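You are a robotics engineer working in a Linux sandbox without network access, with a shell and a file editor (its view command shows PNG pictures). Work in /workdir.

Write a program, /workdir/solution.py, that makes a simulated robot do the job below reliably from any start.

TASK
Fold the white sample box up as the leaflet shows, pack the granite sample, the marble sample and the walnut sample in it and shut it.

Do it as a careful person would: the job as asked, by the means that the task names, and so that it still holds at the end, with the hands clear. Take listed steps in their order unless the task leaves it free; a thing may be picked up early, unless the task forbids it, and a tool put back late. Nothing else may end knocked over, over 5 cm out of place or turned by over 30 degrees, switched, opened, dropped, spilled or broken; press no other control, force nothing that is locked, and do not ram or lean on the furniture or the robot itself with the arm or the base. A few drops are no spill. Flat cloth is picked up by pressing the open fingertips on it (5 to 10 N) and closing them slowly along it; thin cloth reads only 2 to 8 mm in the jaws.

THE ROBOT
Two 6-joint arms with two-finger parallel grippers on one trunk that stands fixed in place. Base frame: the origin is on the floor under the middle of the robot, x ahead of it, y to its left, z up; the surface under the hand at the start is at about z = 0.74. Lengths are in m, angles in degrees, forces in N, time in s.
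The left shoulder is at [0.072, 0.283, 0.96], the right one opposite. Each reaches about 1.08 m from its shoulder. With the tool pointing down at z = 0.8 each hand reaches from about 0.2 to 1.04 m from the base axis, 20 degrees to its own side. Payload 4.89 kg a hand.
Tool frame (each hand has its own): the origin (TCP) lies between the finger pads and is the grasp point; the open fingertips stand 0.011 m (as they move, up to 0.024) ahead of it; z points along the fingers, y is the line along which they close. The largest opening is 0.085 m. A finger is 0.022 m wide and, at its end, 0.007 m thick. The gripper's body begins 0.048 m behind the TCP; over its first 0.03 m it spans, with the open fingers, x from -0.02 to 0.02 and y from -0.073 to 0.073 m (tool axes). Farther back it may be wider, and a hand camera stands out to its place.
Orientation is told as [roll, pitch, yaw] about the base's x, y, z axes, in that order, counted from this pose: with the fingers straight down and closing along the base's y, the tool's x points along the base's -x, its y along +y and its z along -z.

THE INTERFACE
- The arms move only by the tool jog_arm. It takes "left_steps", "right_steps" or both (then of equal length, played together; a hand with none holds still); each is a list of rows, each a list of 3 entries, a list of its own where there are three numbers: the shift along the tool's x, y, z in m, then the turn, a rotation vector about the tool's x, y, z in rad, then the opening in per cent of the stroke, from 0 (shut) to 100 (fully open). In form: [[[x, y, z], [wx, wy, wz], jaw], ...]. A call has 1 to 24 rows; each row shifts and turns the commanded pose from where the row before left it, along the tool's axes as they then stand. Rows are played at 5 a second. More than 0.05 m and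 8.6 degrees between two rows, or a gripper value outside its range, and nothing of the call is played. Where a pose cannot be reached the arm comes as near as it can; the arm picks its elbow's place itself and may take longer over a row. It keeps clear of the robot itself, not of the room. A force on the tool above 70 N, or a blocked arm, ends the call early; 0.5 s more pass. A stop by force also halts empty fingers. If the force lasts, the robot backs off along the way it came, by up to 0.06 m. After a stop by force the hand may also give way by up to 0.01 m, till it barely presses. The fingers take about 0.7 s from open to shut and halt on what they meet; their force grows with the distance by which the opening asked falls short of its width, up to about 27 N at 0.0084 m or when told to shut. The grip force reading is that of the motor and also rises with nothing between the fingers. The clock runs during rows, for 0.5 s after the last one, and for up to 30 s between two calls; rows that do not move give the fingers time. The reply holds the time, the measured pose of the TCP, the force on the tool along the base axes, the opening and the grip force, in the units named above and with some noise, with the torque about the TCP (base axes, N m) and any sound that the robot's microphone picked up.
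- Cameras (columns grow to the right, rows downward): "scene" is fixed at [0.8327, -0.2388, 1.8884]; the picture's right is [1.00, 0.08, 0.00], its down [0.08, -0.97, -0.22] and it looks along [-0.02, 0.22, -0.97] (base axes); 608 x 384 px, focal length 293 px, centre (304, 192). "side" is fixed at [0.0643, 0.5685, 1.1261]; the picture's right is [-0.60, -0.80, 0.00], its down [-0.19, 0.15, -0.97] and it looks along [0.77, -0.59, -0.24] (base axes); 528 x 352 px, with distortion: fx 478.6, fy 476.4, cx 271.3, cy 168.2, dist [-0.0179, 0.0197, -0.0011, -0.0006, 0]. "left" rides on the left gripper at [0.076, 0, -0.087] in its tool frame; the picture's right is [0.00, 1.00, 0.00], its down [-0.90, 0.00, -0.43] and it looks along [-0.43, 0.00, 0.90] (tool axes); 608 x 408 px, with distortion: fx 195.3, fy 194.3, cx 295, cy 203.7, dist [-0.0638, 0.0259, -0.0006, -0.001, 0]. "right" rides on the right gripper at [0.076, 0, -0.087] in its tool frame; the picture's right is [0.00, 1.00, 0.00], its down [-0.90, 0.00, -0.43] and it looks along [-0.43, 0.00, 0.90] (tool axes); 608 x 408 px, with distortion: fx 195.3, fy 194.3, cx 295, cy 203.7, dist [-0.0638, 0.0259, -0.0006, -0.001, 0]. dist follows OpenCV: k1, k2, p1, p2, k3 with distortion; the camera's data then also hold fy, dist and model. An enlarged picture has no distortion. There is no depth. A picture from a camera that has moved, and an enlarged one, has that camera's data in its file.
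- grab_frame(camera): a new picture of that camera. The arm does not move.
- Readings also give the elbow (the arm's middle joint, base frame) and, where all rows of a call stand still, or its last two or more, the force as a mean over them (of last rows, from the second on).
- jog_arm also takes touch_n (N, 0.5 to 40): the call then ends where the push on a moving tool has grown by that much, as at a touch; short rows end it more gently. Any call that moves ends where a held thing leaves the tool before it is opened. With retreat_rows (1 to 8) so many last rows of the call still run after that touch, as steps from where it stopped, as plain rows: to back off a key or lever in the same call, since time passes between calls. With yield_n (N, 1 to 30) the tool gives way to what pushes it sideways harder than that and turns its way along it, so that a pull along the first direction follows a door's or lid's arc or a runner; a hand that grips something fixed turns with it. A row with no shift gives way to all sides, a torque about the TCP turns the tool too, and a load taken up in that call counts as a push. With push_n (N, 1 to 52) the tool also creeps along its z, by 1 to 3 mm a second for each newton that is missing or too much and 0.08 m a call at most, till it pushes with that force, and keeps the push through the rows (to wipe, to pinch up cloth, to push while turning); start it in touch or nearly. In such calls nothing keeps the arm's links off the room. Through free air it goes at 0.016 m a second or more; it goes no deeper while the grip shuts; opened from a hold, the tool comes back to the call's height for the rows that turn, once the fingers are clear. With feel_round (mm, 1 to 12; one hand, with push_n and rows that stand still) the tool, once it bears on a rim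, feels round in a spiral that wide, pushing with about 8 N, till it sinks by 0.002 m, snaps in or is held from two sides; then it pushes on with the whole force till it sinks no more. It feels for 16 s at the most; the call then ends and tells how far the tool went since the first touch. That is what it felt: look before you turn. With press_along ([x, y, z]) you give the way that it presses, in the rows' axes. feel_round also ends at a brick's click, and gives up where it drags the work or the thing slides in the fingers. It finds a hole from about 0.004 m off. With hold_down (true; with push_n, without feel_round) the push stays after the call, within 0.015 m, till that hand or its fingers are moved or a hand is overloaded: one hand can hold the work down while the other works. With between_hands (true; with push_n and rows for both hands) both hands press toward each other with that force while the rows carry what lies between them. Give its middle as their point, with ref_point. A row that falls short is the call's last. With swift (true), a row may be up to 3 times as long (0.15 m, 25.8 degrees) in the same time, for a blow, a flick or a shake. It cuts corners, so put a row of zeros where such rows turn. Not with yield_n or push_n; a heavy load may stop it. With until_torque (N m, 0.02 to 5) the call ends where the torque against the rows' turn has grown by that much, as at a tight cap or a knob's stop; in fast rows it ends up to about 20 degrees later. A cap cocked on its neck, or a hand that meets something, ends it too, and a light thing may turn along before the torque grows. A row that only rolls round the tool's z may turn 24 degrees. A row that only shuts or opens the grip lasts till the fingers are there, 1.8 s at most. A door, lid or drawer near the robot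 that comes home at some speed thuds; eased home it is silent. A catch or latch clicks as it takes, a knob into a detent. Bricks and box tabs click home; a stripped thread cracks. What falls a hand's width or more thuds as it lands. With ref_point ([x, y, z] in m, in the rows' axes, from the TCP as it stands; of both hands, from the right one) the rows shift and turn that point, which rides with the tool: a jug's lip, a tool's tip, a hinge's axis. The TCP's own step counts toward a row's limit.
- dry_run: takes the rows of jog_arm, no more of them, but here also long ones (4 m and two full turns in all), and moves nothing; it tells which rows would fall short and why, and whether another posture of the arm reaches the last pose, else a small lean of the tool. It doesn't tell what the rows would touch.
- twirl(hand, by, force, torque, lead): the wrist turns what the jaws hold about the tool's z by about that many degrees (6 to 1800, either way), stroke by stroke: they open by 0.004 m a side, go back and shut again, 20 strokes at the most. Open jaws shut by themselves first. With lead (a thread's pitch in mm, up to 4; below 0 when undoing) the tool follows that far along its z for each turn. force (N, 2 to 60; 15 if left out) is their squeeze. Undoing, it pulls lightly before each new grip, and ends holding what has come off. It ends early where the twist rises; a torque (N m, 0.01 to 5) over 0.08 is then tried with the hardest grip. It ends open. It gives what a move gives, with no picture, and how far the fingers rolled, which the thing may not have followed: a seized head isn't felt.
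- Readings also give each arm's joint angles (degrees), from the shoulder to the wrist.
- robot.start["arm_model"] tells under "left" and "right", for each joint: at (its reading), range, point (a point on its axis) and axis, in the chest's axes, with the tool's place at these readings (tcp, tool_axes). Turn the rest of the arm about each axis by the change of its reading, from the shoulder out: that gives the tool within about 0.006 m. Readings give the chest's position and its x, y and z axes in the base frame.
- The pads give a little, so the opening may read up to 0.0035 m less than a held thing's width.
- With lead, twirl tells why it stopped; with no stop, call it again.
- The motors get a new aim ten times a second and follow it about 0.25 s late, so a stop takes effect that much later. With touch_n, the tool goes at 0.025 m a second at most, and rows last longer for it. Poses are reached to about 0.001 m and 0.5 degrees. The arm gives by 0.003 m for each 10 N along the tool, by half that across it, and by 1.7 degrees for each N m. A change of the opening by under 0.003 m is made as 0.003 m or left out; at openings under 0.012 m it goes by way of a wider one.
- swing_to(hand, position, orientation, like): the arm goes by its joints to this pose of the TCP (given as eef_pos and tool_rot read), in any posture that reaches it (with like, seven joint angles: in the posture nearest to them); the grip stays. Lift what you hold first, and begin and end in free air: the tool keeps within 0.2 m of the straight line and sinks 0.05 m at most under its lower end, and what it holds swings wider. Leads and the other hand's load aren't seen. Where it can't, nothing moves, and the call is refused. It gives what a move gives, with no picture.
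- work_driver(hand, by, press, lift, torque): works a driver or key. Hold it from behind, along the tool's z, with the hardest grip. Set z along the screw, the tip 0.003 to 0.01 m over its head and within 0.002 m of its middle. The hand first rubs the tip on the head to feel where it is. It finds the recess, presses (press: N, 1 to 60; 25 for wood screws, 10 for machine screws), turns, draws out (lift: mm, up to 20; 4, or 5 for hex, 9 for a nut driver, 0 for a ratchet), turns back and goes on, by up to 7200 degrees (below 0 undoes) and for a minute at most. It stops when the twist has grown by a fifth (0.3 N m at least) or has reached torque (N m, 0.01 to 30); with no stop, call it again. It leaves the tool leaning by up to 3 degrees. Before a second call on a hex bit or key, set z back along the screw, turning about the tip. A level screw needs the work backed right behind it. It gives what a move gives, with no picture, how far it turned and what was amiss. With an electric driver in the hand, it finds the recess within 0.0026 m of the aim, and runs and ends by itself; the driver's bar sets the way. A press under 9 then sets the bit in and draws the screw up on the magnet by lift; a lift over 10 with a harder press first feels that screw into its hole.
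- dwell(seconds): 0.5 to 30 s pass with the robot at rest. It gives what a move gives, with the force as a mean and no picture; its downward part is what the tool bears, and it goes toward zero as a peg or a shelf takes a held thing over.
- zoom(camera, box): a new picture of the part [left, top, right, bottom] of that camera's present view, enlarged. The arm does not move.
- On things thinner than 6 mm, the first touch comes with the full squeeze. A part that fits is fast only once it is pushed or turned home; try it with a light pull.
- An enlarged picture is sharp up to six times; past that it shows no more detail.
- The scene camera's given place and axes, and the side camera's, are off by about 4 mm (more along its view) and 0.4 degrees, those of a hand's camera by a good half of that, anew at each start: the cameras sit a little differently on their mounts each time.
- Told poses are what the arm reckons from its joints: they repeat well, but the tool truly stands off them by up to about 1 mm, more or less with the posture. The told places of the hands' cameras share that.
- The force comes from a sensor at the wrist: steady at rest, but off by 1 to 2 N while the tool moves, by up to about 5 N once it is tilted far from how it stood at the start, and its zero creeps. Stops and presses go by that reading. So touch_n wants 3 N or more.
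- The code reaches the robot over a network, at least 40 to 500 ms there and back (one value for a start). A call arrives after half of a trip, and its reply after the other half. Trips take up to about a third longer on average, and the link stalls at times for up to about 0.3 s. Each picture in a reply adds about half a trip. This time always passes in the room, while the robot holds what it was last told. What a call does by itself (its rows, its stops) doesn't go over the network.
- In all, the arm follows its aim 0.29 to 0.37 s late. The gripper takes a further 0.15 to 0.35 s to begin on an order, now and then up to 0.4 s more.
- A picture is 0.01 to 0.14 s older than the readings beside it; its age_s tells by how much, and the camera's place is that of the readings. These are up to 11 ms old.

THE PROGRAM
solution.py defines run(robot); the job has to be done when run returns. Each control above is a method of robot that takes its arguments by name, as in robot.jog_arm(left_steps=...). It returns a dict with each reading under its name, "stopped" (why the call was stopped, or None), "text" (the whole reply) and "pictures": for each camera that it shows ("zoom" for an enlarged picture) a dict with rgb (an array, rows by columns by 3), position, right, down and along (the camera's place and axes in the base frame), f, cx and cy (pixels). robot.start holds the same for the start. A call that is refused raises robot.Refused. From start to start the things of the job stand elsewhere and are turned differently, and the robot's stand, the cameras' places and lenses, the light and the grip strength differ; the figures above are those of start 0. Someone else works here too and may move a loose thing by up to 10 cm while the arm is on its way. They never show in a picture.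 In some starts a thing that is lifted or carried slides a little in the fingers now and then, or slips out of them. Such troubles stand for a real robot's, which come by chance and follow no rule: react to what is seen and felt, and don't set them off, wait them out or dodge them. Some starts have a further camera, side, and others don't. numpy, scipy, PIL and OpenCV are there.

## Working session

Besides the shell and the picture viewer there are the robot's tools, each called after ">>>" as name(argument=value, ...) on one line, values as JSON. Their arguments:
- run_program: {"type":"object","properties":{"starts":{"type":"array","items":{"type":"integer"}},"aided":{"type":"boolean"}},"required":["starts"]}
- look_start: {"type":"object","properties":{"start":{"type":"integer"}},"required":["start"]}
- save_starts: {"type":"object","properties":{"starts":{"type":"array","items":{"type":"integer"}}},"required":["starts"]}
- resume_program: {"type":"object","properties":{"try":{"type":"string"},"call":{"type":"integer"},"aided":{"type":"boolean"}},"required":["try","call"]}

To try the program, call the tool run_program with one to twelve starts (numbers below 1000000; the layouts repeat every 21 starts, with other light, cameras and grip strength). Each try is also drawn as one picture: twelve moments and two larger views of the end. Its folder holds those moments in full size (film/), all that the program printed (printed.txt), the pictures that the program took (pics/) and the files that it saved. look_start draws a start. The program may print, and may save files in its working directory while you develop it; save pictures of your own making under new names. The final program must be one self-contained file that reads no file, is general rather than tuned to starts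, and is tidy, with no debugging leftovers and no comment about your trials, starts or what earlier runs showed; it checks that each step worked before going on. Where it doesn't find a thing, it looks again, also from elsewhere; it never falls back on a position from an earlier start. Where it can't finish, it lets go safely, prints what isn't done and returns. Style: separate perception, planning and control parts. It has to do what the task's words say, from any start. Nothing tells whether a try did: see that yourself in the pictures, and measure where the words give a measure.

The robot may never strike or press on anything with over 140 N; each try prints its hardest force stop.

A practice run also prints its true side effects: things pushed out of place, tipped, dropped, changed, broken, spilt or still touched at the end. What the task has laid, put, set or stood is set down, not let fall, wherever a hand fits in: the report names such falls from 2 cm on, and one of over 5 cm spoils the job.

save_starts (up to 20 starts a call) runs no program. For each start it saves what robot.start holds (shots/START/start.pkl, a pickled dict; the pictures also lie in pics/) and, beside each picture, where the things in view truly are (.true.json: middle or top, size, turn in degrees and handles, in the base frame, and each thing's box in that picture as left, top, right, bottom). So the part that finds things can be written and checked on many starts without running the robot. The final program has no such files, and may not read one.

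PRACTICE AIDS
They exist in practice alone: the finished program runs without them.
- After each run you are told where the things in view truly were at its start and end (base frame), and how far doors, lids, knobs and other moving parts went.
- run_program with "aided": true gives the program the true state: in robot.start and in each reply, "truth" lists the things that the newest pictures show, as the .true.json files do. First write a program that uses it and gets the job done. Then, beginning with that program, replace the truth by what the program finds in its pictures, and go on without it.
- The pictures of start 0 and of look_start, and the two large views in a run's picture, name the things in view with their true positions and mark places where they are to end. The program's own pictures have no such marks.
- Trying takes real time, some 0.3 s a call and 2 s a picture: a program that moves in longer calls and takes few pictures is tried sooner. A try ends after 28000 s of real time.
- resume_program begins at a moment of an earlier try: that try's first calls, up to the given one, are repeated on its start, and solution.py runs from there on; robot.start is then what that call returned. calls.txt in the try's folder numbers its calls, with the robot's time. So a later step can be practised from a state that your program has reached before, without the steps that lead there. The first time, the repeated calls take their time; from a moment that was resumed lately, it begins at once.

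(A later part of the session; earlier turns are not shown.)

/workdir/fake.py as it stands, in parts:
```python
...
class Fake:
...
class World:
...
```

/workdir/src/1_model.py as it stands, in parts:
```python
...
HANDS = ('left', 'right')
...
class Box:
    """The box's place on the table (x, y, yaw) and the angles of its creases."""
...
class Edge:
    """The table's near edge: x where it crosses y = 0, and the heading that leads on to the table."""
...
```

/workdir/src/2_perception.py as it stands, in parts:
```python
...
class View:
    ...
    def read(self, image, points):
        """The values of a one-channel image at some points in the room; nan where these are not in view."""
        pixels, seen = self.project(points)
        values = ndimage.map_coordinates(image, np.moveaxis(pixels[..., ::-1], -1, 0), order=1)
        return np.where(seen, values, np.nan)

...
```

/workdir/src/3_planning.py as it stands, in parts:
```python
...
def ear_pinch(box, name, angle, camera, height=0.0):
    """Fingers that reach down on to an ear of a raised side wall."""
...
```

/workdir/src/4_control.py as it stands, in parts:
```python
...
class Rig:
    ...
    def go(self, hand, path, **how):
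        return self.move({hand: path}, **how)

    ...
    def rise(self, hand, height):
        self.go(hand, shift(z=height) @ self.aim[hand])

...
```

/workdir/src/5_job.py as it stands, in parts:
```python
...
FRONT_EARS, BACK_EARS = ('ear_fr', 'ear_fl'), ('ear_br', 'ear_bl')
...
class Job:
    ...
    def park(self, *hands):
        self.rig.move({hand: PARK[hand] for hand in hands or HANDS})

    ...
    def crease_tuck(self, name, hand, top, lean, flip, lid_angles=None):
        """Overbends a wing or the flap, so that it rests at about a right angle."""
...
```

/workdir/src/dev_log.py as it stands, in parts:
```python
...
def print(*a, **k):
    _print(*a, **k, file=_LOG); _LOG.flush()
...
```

```bash
cd /workdir && cat > /tmp/b.py <<'E'
import sys; sys.argv=['x']
src=open('/workdir/fake.py').read().split("if __name__")[0]; exec(src)
import io,contextlib
def trial(edge,fn,box):
    global r,j,W,n
    n=5; r=Fake(5); W=World(5); j=Job(r); j.edge=Edge(edge,0); j.box=box; j.park()
    qs=[]; pl=r.play
    def play(kw,dry=False):
        for h in HANDS:
            for row in kw.get(h+'_steps',[]): b=pl({h+'_steps':[row]},dry); qs.append(r.q[h].copy())
    r.play=play
    with contextlib.redirect_stdout(io.StringIO()): fn()
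    q=np.array(qs); return 'BAD' if r.bad else f'{q[:,2].min():.0f}..{q[:,2].max():.0f}/{np.abs(q[:,5]).max():.0f}/{np.abs(q[:,4]).min():.0f}'
for hand,lean,flip in (('left',20,-1),('left',30,-1),('left',40,-1),('right',20,1),('right',30,1),('right',10,1),('right',0,1),('right',-15,1)):
    print(hand,lean,flip,[trial(e,lambda:(j.crease_tuck('flap',hand,151,lean,flip,{'back':30,'lid':3}),j.park()),Box([e+130,-180,90],dict(back=36,lid=3))) for e in (560,600,625,650,680)])
def ear(hand,name,camera):
    rig=j.rig; box=j.box; rest=-10
    rig.go(hand, [(ear_pinch(box, name, rest, camera, 70), 38), ear_pinch(box, name, rest, camera, 35)])
    rig.go(hand, [ear_pinch(box, name, angle, camera) for angle in np.linspace(rest, 145, 22)])
    rig.go(hand, [ear_pinch(box, name, angle, camera) for angle in np.linspace(145, 85, 9)[1:]]); rig.rise(hand,100); j.park()
for hand in HANDS:
  for name in FRONT_EARS:
    for cam in (1,-1): print(hand,name,cam,[trial(e,lambda:ear(hand,name,cam),Box([e+65,-260,180],dict(side_r=85,side_l=87))) for e in (560,600,625,650,680)])
E
python3 /tmp/b.py
```

```text
left 20 -1 ['34..145/137/39', '11..143/134/41', 'BAD', 'BAD', 'BAD']
left 30 -1 ['50..146/135/31', '38..144/132/33', '28..142/131/34', '11..141/129/35', 'BAD']
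left 40 -1 ['63..147/135/23', '54..145/133/25', '47..143/131/25', '39..141/130/26', '26..139/128/27']
right 20 1 ['BAD', 'BAD', '70..163/94/54', '63..160/93/55', '55..156/93/56']
right 30 1 ['BAD', 'BAD', 'BAD', '70..162/90/46', '62..158/90/47']
right 10 1 ['79..164/109/60', '70..161/105/62', '64..158/103/63', '57..155/101/63', '47..152/100/64']
right 0 1 ['74..158/119/67', '65..155/114/68', '59..153/111/69', '51..151/109/69', '41..149/107/70']
right -15 1 ['70..153/138/75', '60..151/130/76', '53..149/126/76', '45..148/123/76', '34..145/120/77']
left ear_fr 1 ['BAD', 'BAD', 'BAD', 'BAD', 'BAD']
left ear_fr -1 ['68..125/139/90', '61..123/137/90', '56..122/136/90', '51..121/135/90', '43..120/134/90']
left ear_fl 1 ['35..118/90/90', '16..117/89/90', 'BAD', 'BAD', 'BAD']
left ear_fl -1 ['BAD', 'BAD', 'BAD', 'BAD', 'BAD']
right ear_fr 1 ['BAD', 'BAD', 'BAD', 'BAD', 'BAD']
right ear_fr -1 ['108..120/81/90', '102..117/83/90', '98..115/83/90', '93..114/84/90', '88..112/85/90']
right ear_fl 1 ['78..111/113/90', '70..111/113/90', '64..111/112/90', '57..111/112/90', '48..111/111/90']
right ear_fl -1 ['BAD', 'BAD', 'BAD', 'BAD', 'BAD']
```

```bash
cd /workdir && cat mk.sh && wc -l src/*.py && cat src/1_model.py src/3_planning.py src/4_control.py
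```

```text
#!/bin/bash
# mk.sh [truth|spy|final] [FIRST LAST]
cd /workdir/src; cat [1-5]_*.py > ../solution.py
case ${1:-final} in truth) cat dev_log.py dev_truth.py >> ../solution.py;; spy) cat dev_log.py dev_spy.py >> ../solution.py;; esac
[ -n "$2" ] && echo "FIRST, LAST = $2, ${3:-99}" >> ../solution.py
python3 -m py_compile ../solution.py
  203 src/1_model.py
  402 src/2_perception.py
  222 src/3_planning.py
  147 src/4_control.py
  460 src/5_job.py
   10 src/dev_e.py
   52 src/dev_log.py
   48 src/dev_spy.py
   25 src/dev_truth.py
 1569 total
"""Fold a mailer box from its flat blank, pack three samples in it and shut it.

Lengths are in mm and angles in degrees; only Rig and View deal in the robot's metres.
A pose is a 4 x 4 matrix. The box frame lies under the middle of the box's floor,
with u across the blank, v toward the lid and z up.
"""
import re
from contextlib import suppress

import cv2
import numpy as np
from scipy import linalg, ndimage
from scipy.spatial.transform import Rotation

HANDS = ('left', 'right')
X, Y, Z = np.eye(3)
inv = np.linalg.inv
norm = np.linalg.norm


class Fault(Exception):
    """A step did not go as planned."""


class OutOfReach(Fault):
    """An arm fell short of a pose."""


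# ======================================================================================
# Geometry and what is known about the things
# ======================================================================================

def unit(angle):
    return np.array([np.cos(np.radians(angle)), np.sin(np.radians(angle))])


def level(angle):
    return np.append(unit(angle), 0.0)


def bearing(vector):
    return np.degrees(np.arctan2(vector[1], vector[0]))


def wrap(angle, period=360.0):
    return (angle + period / 2) % period - period / 2


def rotation(axis, angle):
    return cv2.Rodrigues(np.asarray(axis) / norm(axis) * np.radians(angle))[0]


def axes(z, x):
    """The orientation with this z axis whose x axis lies nearest to x."""
    z = np.asarray(z, float) / norm(z)
    x = np.asarray(x, float) - z * np.dot(x, z)
    x /= norm(x)
    return np.stack([x, np.cross(z, x), z], 1)


def pose(orientation, position):
    matrix = np.eye(4)
    matrix[:3, :3], matrix[:3, 3] = orientation, position
    return matrix


def shift(x=0.0, y=0.0, z=0.0):
    return pose(np.eye(3), [x, y, z])


def turn_about(point, axis, angle):
    turn = rotation(axis, angle)
    return pose(turn, point - turn @ point)


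def apply(matrix, points):
    return np.asarray(points, float) @ matrix[:3, :3].T + matrix[:3, 3]


TABLE = 740.0
STROKE = 85.0
CARD = 3.0
WALL, RIM, INNER, LID = 43.1, 6.8, 41.0, 193.0
HALF_U, HALF_V, EAR_V = 96.5, 101.6, 98.0
SAMPLE = np.array([90.0, 45.0, 20.0])
SAMPLE_MIDDLE = TABLE + SAMPLE[2] / 2
SAMPLES = ('granite', 'marble', 'walnut')

# panel: (the panel it hangs on, a point of the crease, the way it points when flat)
CREASES = {
    'side_r': ('floor', (HALF_U, 0), (1, 0)),
    'side_l': ('floor', (-HALF_U, 0), (-1, 0)),
    'ear_fr': ('side_r', (119, -EAR_V), (0, -1)),
    'ear_fl': ('side_l', (-119, -EAR_V), (0, -1)),
    'ear_br': ('side_r', (119, EAR_V), (0, 1)),
    'ear_bl': ('side_l', (-119, EAR_V), (0, 1)),
    'front': ('floor', (0, -HALF_V), (0, -1)),
    'rim': ('front', (0, -HALF_V - WALL), (0, -1)),
    'inner': ('rim', (0, -HALF_V - WALL - RIM), (0, -1)),
    'back': ('floor', (0, HALF_V), (0, 1)),
    'lid': ('back', (0, HALF_V + WALL), (0, 1)),
    'wing_r': ('lid', (92, 241), (1, 0)),
    'wing_l': ('lid', (-92, 241), (-1, 0)),
    'flap': ('lid', (0, HALF_V + WALL + LID), (0, 1)),
}
PANELS = ['floor', *CREASES]


def flat_outlines():
    """The corners of each panel in the flat blank, anticlockwise."""
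    halves = {
        'floor': [(96.5, -101.6), (96.5, 101.6)],
        'front': [(98, -144.7), (98, -101.6)],
        'rim': [(94, -151.5), (94, -144.7)],
        'inner': [(91.2, -192.5), (93.7, -151.5)],
        'back': [(96.6, 101.6), (96.6, 144.7)],
        'lid': [(92.5, 144.7), (92.5, 337.7)],
        'flap': [(86.8, 337.7), (75.5, 372.4)],
    }
    pairs = {
        'side_': [(96.5, -98), (139.6, -98), (139.6, 98), (96.5, 98)],
        'ear_f': [(100, -154), (127.7, -154), (137.8, -134.5), (137.8, -98), (100, -98)],
        'ear_b': [(100, 98), (137.8, 98), (137.8, 129.3), (127.7, 148.8), (100, 148.8)],
        'wing_': [(92.5, 151), (105, 156.3), (117, 169.8), (127.2, 189.5), (127.2, 317.5), (92.5, 330.8)],
    }
    outlines = {name: half + [(-u, v) for u, v in half[::-1]] for name, half in halves.items()}
    for name, corners in pairs.items():
        outlines[name + 'r'], outlines[name + 'l'] = corners, [(-u, v) for u, v in corners[::-1]]
    return {name: np.array(outlines[name], float) for name in PANELS}


OUTLINES = flat_outlines()


def on_table(x, y, yaw):
    return pose(rotation(Z, yaw), [x, y, TABLE])


class Box:
    """The box's place on the table (x, y, yaw) and the angles of its creases."""

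    def __init__(self, place, angles=None):
        self.place = np.array(place, float)
        self.angles = {**dict.fromkeys(CREASES, 0.0), **(angles or {})}
        self.pose = on_table(*self.place)
        self.panels = {'floor': self.pose}

    def moved(self, place):
        return Box(place, self.angles)

    def folded(self, **angles):
        return Box(self.place, {**self.angles, **angles})

    def point(self, u, v, z=0.0):
        return apply(self.pose, [u, v, z])

    def crease(self, name):
        """A point of a crease and the axis about which it folds."""
        parent, point, way = CREASES[name]
        base = self.panel(parent)
        return apply(base, [*point, CARD / 2]), base[:3, :3] @ [way[1], -way[0], 0]

    def panel(self, name):
        """The pose that takes a panel's points from the flat blank to where they are now."""
        if name not in self.panels:
            self.panels[name] = turn_about(*self.crease(name), self.angles[name]) @ self.panel(CREASES[name][0])
        return self.panels[name]

    def corners(self, name):
        return apply(self.panel(name), np.pad(OUTLINES[name], ((0, 0), (0, 1)), constant_values=CARD / 2))


def hangs_on(panel, crease):
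    return panel == crease or panel != 'floor' and hangs_on(CREASES[panel][0], crease)


def sample_outline(place, spacing=8.0):
    """Points round the foot of a sample that lies at (x, y, yaw of its length)."""
    a, b = SAMPLE[:2] / 2
    corners = np.array([[a, b], [-a, b], [-a, -b], [a, -b], [a, b]])
    rim = np.vstack([np.linspace(p, q, int(norm(q - p) / spacing), endpoint=False)
                     for p, q in zip(corners, corners[1:])])
    return rim @ rotation(Z, place[2])[:2, :2].T + place[:2]


class Edge:
    """The table's near edge: x where it crosses y = 0, and the heading that leads on to the table."""

    def __init__(self, x, heading):
        self.x, self.heading = x, heading

    def distance(self, point):
        return (point[..., :2] - [self.x, 0]) @ unit(self.heading)

    def place(self, inside, y, yaw):
        x = self.x + (inside - y * unit(self.heading)[1]) / unit(self.heading)[0]
        return np.array([x, y, yaw + self.heading])

    def tipped(self, angle):
        """The motion of a thing that is tipped over the edge."""
        return turn_about(np.array([self.x, 0, TABLE]), level(self.heading + 90), -angle)


# ======================================================================================
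# Planning
# ======================================================================================

PARK = {'left': pose(axes(-Z, -X), [420, 680, 1050]), 'right': pose(axes(-Z, -X), [500, -550, 1050])}
LEFT_ARM_BASE = np.array([60.0, 420.0])
FINGER_HALF = 11.0
# Places in the box for the samples: u, v and the way their length points in the box frame.
PLACES = ((-34, -30, 90), (34, -30, 90), (0, 50, 0))


def fingertips_at(point, orientation, opening=0.0):
    """The tool pose with the middle between the fingertips at a point; they swing on 57 mm links."""
    ahead = np.sqrt(57.0 ** 2 - (opening / 2 - 5.56) ** 2) - 32.4
    return pose(orientation, point - orientation @ Z * ahead)


def leaning(heading, lean, camera_ahead=False):
    """Fingers pointing down and toward a heading, closing across it."""
    along = level(heading) * unit(lean)[1] - Z * unit(lean)[0]
    return axes(along, level(heading) * (1 if camera_ahead else -1))


def pressing(point, heading, lean=35.0):
    """Shut fingertips that bear on a point of a level surface."""
    return fingertips_at(point + Z * FINGER_HALF * unit(lean)[1], leaning(heading, lean, True))


def holding_down(hand, point):
    return pressing(point, 90 if hand == 'right' else -90)


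def viewing(target, heading, lean, distance):
    """A tool pose from which the hand's camera sees a point clear of the fingers."""
    camera = target - distance * leaning(heading, lean + 6)[:, 2]
    orientation = leaning(heading, lean)
    return pose(orientation, camera - orientation @ [76, 0, -87])


def table_views():
    """Pairs of tool poses that overlook the table, the best first."""
    for x, distance in ((780, 440), (720, 500), (860, 470)):
        yield {'right': viewing(np.array([x, -300, TABLE]), 0, 8, distance),
               'left': viewing(np.array([x + 70, 130, TABLE]), 0, 14, distance)}


def box_views(target):
    """Pairs of tool poses that look at a point from two sides, the best first."""
    for right, left, farther in ((50, -55, 0), (90, -90, 0), (35, -35, 110)):
        yield {'right': viewing(target, right, 22, 340 + farther), 'left': viewing(target, left, 32, 380 + farther)}


def sample_views():
    """Poses of the left tool that overlook the table beside the box, the best first."""
    for x, y, heading in ((850, 130, -15), (740, 200, 0), (880, -20, -50), (900, 280, 5)):
        yield viewing(np.array([x, y, TABLE]), heading, 14, 440)


def pinching(box, name, along=0.0, gap=24.0, lean=0.0, flip=1):
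    """Fingers on the two faces of a panel, their tips a gap short of its crease."""
    _, point, way = CREASES[name]
    out = np.append(way, 0.0)
    crease = np.abs(np.cross(out, Z))
    tip = np.append(point, CARD / 2) + out * gap + crease * along
    return box.panel(name) @ fingertips_at(tip, axes(-out, flip * crease) @ rotation(Y, lean))


def near_pinch(box, angle, gap=23.0):
    return pinching(box.folded(side_r=angle), 'side_r', -30, gap, 40)


def far_pinch(box, angle, gap=15.0):
    return pinching(box.folded(side_l=angle), 'side_l', 50, gap, 0, -1)


# Fingers that reach down over a wall of the tray, in the box frame.
FRONT_GRIP = fingertips_at(np.array([0, -EAR_V, 22]), axes(-Z, X))
SIDE_GRIP = fingertips_at(np.array([HALF_U, 25, 20]), axes(-Z, Y))


def ear_pinch(box, name, angle, camera, height=0.0):
    """Fingers that reach down on to an ear of a raised side wall."""
    side, point, way = CREASES[name]
    sign = np.sign(point[0])
    out = np.array([-sign * unit(angle)[1], way[1] * unit(angle)[0], 0.0])
    root = apply(inv(box.pose) @ box.panel(side), [sign * (HALF_U + 28), point[1], CARD / 2])
    root[2] = 22 + height
    return box.pose @ fingertips_at(root + 38 * out, axes(-Z, camera * out))


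def rolling(box, u, front, bend, tilt, opening=None, reach=30.0, offset=(0, 0)):
    """The left hand's pose and opening while it raises the front wall and rolls it over.

    One finger bears on the inner wall, which is bent by bend from the front wall, a reach beyond
    the rim. Without a given opening, the other finger stands behind the front wall.
    """
    slope = front + bend
    rim = np.array([0, CARD / 2]) + WALL * unit(front) + RIM * unit(front + np.clip(bend - 12, bend / 2, 92))
    face, down, across = unit(slope - 90), -unit(90 - tilt), unit(180 - tilt)
    if slope < 90 - tilt:
        contact = rim + INNER * unit(slope) + CARD / 2 * face + 11 * down - 6 * across
    else:
        contact = rim + reach * unit(slope) + face * (CARD / 2 + 6 * max(0, -face @ across))
    if opening is None:
        opening = (CARD / 2 - contact[0]) / unit(tilt)[0]
    middle = contact - opening / 2 * across + offset
    tip = np.array([u, -HALF_V - middle[0], middle[1]])
    return box.pose @ fingertips_at(tip, axes([0, -down[0], down[1]], X), opening), opening


def rolling_over(box, u, bend):
    """The finger slides toward the rim at first, which keeps the front wall from pushing the ears in."""
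    front = np.interp(bend, [12, 50, 100, 120], [90, 87, 87, 90])
    tilt = np.interp(bend, [45, 100, 135], [45, 26, 12])
    reach = np.interp(bend, [40, 95, 112, 150], [34, 22, 22, 36])
    return rolling(box, u, front, bend, tilt, 45 if bend < 50 else None, reach)


def rocking(box, u, tilt, height):
    """Fingers shut on the doubled front wall, rocked about their tips."""
    tip = np.array([u, -EAR_V, height])
    return box.pose @ fingertips_at(tip, axes([0, unit(tilt)[1], -unit(tilt)[0]], X))


def lid_push(box, back, slope, u=None, off=0.0):
    """A fingertip on the lid's outside: it comes in from the side and stands up as the lid goes over."""
    upright = np.interp(slope, [70, 170], [0, 70])
    trail = np.interp(slope, [35, 75, 110, 170], [0, 30, 35, 0])
    along = [unit(upright)[0] * unit(trail)[0], -unit(trail)[1], unit(upright)[1] * unit(trail)[0]]
    orientation = axes(along, Y) @ rotation(Z, -np.interp(upright, [20, 70], [0, 80]))
    depth = 4.3 * abs(orientation[2, 1]) + FINGER_HALF * abs(orientation[2, 0]) + off
    if u is None:
        u = np.interp(slope, [120, 165], [-70, 0])
    tip = np.array([u, HALF_V + WALL + 160, -depth])
    return box.folded(back=back, lid=slope - back).panel('lid') @ fingertips_at(tip, orientation)


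def straddling(box, slope, opening, tilt):
    """One fingertip on the nearly shut lid, the other reaching over its edge to the flap."""
    contact = np.array([HALF_V, CARD / 2 + WALL]) + (LID - 33) * unit(slope) + CARD / 2 * unit(slope - 90)
    across = unit(slope + tilt)
    tip = np.append(-30, contact + opening / 2 * across)
    return box.pose @ fingertips_at(tip, axes([0, -across[1], across[0]], X), opening), opening


def clearance(outline, points):
    """How far the nearest of some points lies outside a polygon."""
    outline = cv2.convexHull(np.float32(outline))
    return min((-cv2.pointPolygonTest(outline, (float(x), float(y)), True) for x, y in points), default=np.inf)


def footprint(box):
    return np.vstack([box.corners(name)[:, :2] for name in PANELS])


def folding_place(samples, edge):
    """Where the blank is folded: at the table's edge, as near to the left arm as the samples allow."""
    points = np.vstack([[[0, 0]]] + [sample_outline(place) for place in samples])
    nearest = min(point[1] for point in points if edge.distance(point) < 225)
    return edge.place(65, np.clip(nearest - 215, -272, -250), 180)


def between(start, goal, step=8.0, turn=1.5):
    """Places on the straight way from one place to another."""
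    count = int(max(norm((goal - start)[:2]) / step, abs(goal[2] - start[2]) / turn)) + 2
    return list(np.linspace(start, goal, count)[1:])


def route_blank(box, goal, samples, edge):
    """Places through which to slide the blank, clear of the samples and safely on the table."""
    obstacles = np.vstack([np.empty((0, 2))] + [sample_outline(place, 15) for place in samples])
    outline = np.c_[apply(inv(box.pose), np.pad(footprint(box), ((0, 0), (0, 1))))[:, :2]]
    start = box.place.copy()
    start[2] = goal[2] + wrap(start[2] - goal[2])
    far = footprint(box)[:, 0].max()

    def cost(route):
        worst = 0.0
        for place in route[1::2]:
            there = on_table(*place)
            corners = apply(there, np.pad(outline, ((0, 0), (0, 1))))[:, :2]
            worst += max(0, 20 - clearance(corners, obstacles)) ** 2
            worst += max(0, corners[:, 0].max() - max(far, 900)) ** 2
            worst += max(0, 45 - edge.distance(apply(there, [0, 85, 0]))) ** 2
        return worst + 0.1 * len(route)

    vias = [start + [dx, dy, 0] for dx in (0, -30) for dy in (-25, -50, -90, -130)]
    return min([between(start, goal)] + [between(start, via) + between(via, goal) for via in vias], key=cost)


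def outward(place):
    """The heading along a sample that points away from the left arm's base."""
    radial = bearing(place[:2] - LEFT_ARM_BASE)
    return radial + wrap(place[2] - radial, 180)


def sample_grip(place):
    """The left hand's fingers across the middle of a sample that lies on the table."""
    return fingertips_at(np.array([place[0], place[1], TABLE + 6]), leaning(outward(place), 15), SAMPLE[1])


def grip_opening(place, obstacles):
    """The opening with which the fingers fit down beside a sample; None where they do not."""
    near = (obstacles - place[:2]) @ rotation(Z, place[2])[:2, :2]
    room = np.abs(near[np.abs(near[:, 0]) < FINGER_HALF + 12, 1]).min(initial=np.inf)
    opening = min(70.0, 2 * (room - 11))
    return opening if opening >= SAMPLE[1] + 8 else None


def slides(place, obstacles, edge):
    """Shifts that bring a sample nearer to the left arm or into the open, shortest first."""
    inward = bearing(LEFT_ARM_BASE - place[:2])
    start = min(12.0, clearance(sample_outline(place), obstacles) - 2)
    for length in range(40, 320, 30):
        for aside in sorted(range(-90, 91, 10), key=abs):
            goal = place + length * level(inward + aside)
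            swept = np.vstack([sample_outline(place), sample_outline(goal)])
            if (clearance(swept, obstacles) >= start and clearance(sample_outline(goal), obstacles) > 25
                    and edge.distance(goal) > 70 and norm(goal[:2] - 70 * unit(outward(goal)) - LEFT_ARM_BASE) < 865):
                yield goal - place


# ======================================================================================
# Control
# ======================================================================================

TOOL_DOWN = np.diag([-1.0, 1.0, -1.0])
STIFFNESS = 2.2  # N for each mm that a fingertip is pressed on


class Rig:
    """Moves the hands through waypoints: poses, or pairs of a pose and an opening."""

    def __init__(self, robot):
        self.robot, self.reading = robot, robot.start
        self.aim = {hand: self.pose(hand) for hand in HANDS}
        self.opening = {hand: min(STROKE, self.width(hand)) for hand in HANDS}
        self.held = dict.fromkeys(HANDS)
        self.clicks = 0

    def pose(self, hand):
        turn = Rotation.from_euler('xyz', self.reading[hand + '_tool_rot'], degrees=True)
        return pose(turn.as_matrix() @ TOOL_DOWN, 1000 * np.array(self.reading[hand + '_eef_pos']))

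    def width(self, hand):
        return 1000 * self.reading[hand + '_gripper_width']

    def force(self, hand):
        return np.array(self.reading[hand + '_contact_force'])

    def note(self, reply):
        self.reading = reply
        self.clicks += sum(line.count('click') for line in reply['text'].splitlines() if 'heard' in line)
        for hand, least in self.held.items():
            if least and self.width(hand) < least:
                self.held[hand] = None
                raise Fault(f'the {hand} hand lost what it held')

    def _track(self, hand, waypoints, step, turn):
        last, opening, track = self.aim[hand], self.opening[hand], []
        for goal in waypoints if isinstance(waypoints, list) else [waypoints]:
            if isinstance(goal, tuple):
                goal, opening = goal
            way = goal[:3, 3] - last[:3, 3]
            twist = Rotation.from_matrix(last[:3, :3].T @ goal[:3, :3]).as_rotvec()
            count = int(np.ceil(max(norm(way) / step, np.degrees(norm(twist)) / turn, 1) - 1e-6))
            for part in np.arange(1, count + 1) / count:
                turned = last[:3, :3] @ Rotation.from_rotvec(twist * part).as_matrix()
                track.append((pose(turned, last[:3, 3] + way * part), opening))
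            last = goal
        return track

    def _rows(self, hand, track):
        last, rows = self.aim[hand], []
        for goal, opening in track:
            step, last = inv(last) @ goal, goal
            rows.append([(step[:3, 3] / 1000).tolist(), Rotation.from_matrix(step[:3, :3]).as_rotvec().tolist(),
                         float(np.clip(100 * opening / STROKE, 0, 100))])
        return rows

    def _after_stop(self, moved, stopped):
        """A stop makes both hands aim where they stand; a hand that was pressing has to press again."""
        for hand in HANDS:
            aim = self.aim[hand]
            if hand in moved or stopped:
                self.aim[hand] = self.pose(hand)
            if hand not in moved and 1.5 < norm(aim[:3, 3] - self.aim[hand][:3, 3]) < 20:
                self.robot.jog_arm(**{hand + '_steps': self._rows(hand, self._track(hand, aim, 5, 8))})
                self.aim[hand] = aim

    def move(self, paths, step=40.0, turn=8.0, touch=None):
        """Plays a path for each hand in paths; tells whether a touch of that many N ended it."""
        tracks = {hand: self._track(hand, path, step, turn) for hand, path in paths.items()}
        length = max(map(len, tracks.values()))
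        for track in tracks.values():
            track += track[-1:] * (length - len(track))
        done = restarts = 0
        while done < length:
            call = {'touch_n': touch} if touch else {}
            for hand, track in tracks.items():
                part = track[done:done + 24]
                call[hand + '_steps'] = self._rows(hand, part)
                self.aim[hand], self.opening[hand] = part[-1]
            reply = self.reading = self.robot.jog_arm(**call)
            short = 'out of reach' in reply['text'] or 'would meet' in reply['text']
            if short or reply['stopped']:
                self._after_stop(tracks, reply['stopped'])
            self.note(reply)
            if short:
                raise OutOfReach('a pose was out of reach')
            if not reply['stopped']:
                done += 24
            elif 'left the tool' in reply['text'] and restarts < 12:
                # Card that springs off a finger is reported like this, too; note() has checked the grip.
                row = re.search(r'stopped in row (\d+)', reply['text'])
                done += (int(row.group(1)) if row else len(part)) - 1
                restarts += 1
            elif touch:
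                return True
            else:
                raise Fault(reply['stopped'])
        return False

    def go(self, hand, path, **how):
        return self.move({hand: path}, **how)

    def ease(self, hand, path, limit=12):
        """Moves slowly where nothing should be in the way."""
        if self.go(hand, path, step=5, touch=limit):
            raise Fault(f'the {hand} hand met something')

    def rise(self, hand, height):
        self.go(hand, shift(z=height) @ self.aim[hand])

    def reaches(self, hand, poses):
        track = self._track(hand, poses, np.inf, 120.0)
        return 'short' not in self.robot.dry_run(**{hand + '_steps': self._rows(hand, track)})['text']

    def set_opening(self, hand, opening):
        self.go(hand, [(self.aim[hand], opening)] * 2)

    def grasp(self, hand, least, most):
        """Shuts the fingers on a thing of about known thickness and watches the grip from now on."""
        self.set_opening(hand, 0)
        if not least <= self.width(hand) <= most:
            raise Fault(f'the {hand} hand missed its grip')
        self.held[hand] = least

    def release(self, hand, opening):
        self.held[hand] = None
        self.set_opening(hand, opening)

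    def press(self, hand, contact, force):
        """Sets the shut fingertips down where they should make contact and presses on."""
        self.go(hand, [(shift(z=100) @ contact, 0), shift(z=35) @ contact])
        if not self.go(hand, shift(z=-18) @ contact, step=4, touch=5):
            raise Fault(f'the {hand} hand found nothing to press on')
        if self.aim[hand][2, 3] > contact[2, 3] + 8:
            raise Fault(f'the {hand} hand met something')
        self.go(hand, shift(z=-max(0, force - self.force(hand)[2]) / STIFFNESS) @ self.aim[hand], step=4)

    def lift_off(self, *hands):
        self.move({hand: shift(z=20) @ self.aim[hand] for hand in hands}, step=10)
        self.move({hand: shift(z=100) @ self.aim[hand] for hand in hands})

    def wait(self, seconds):
        self.note(self.robot.dwell(seconds=seconds))
```

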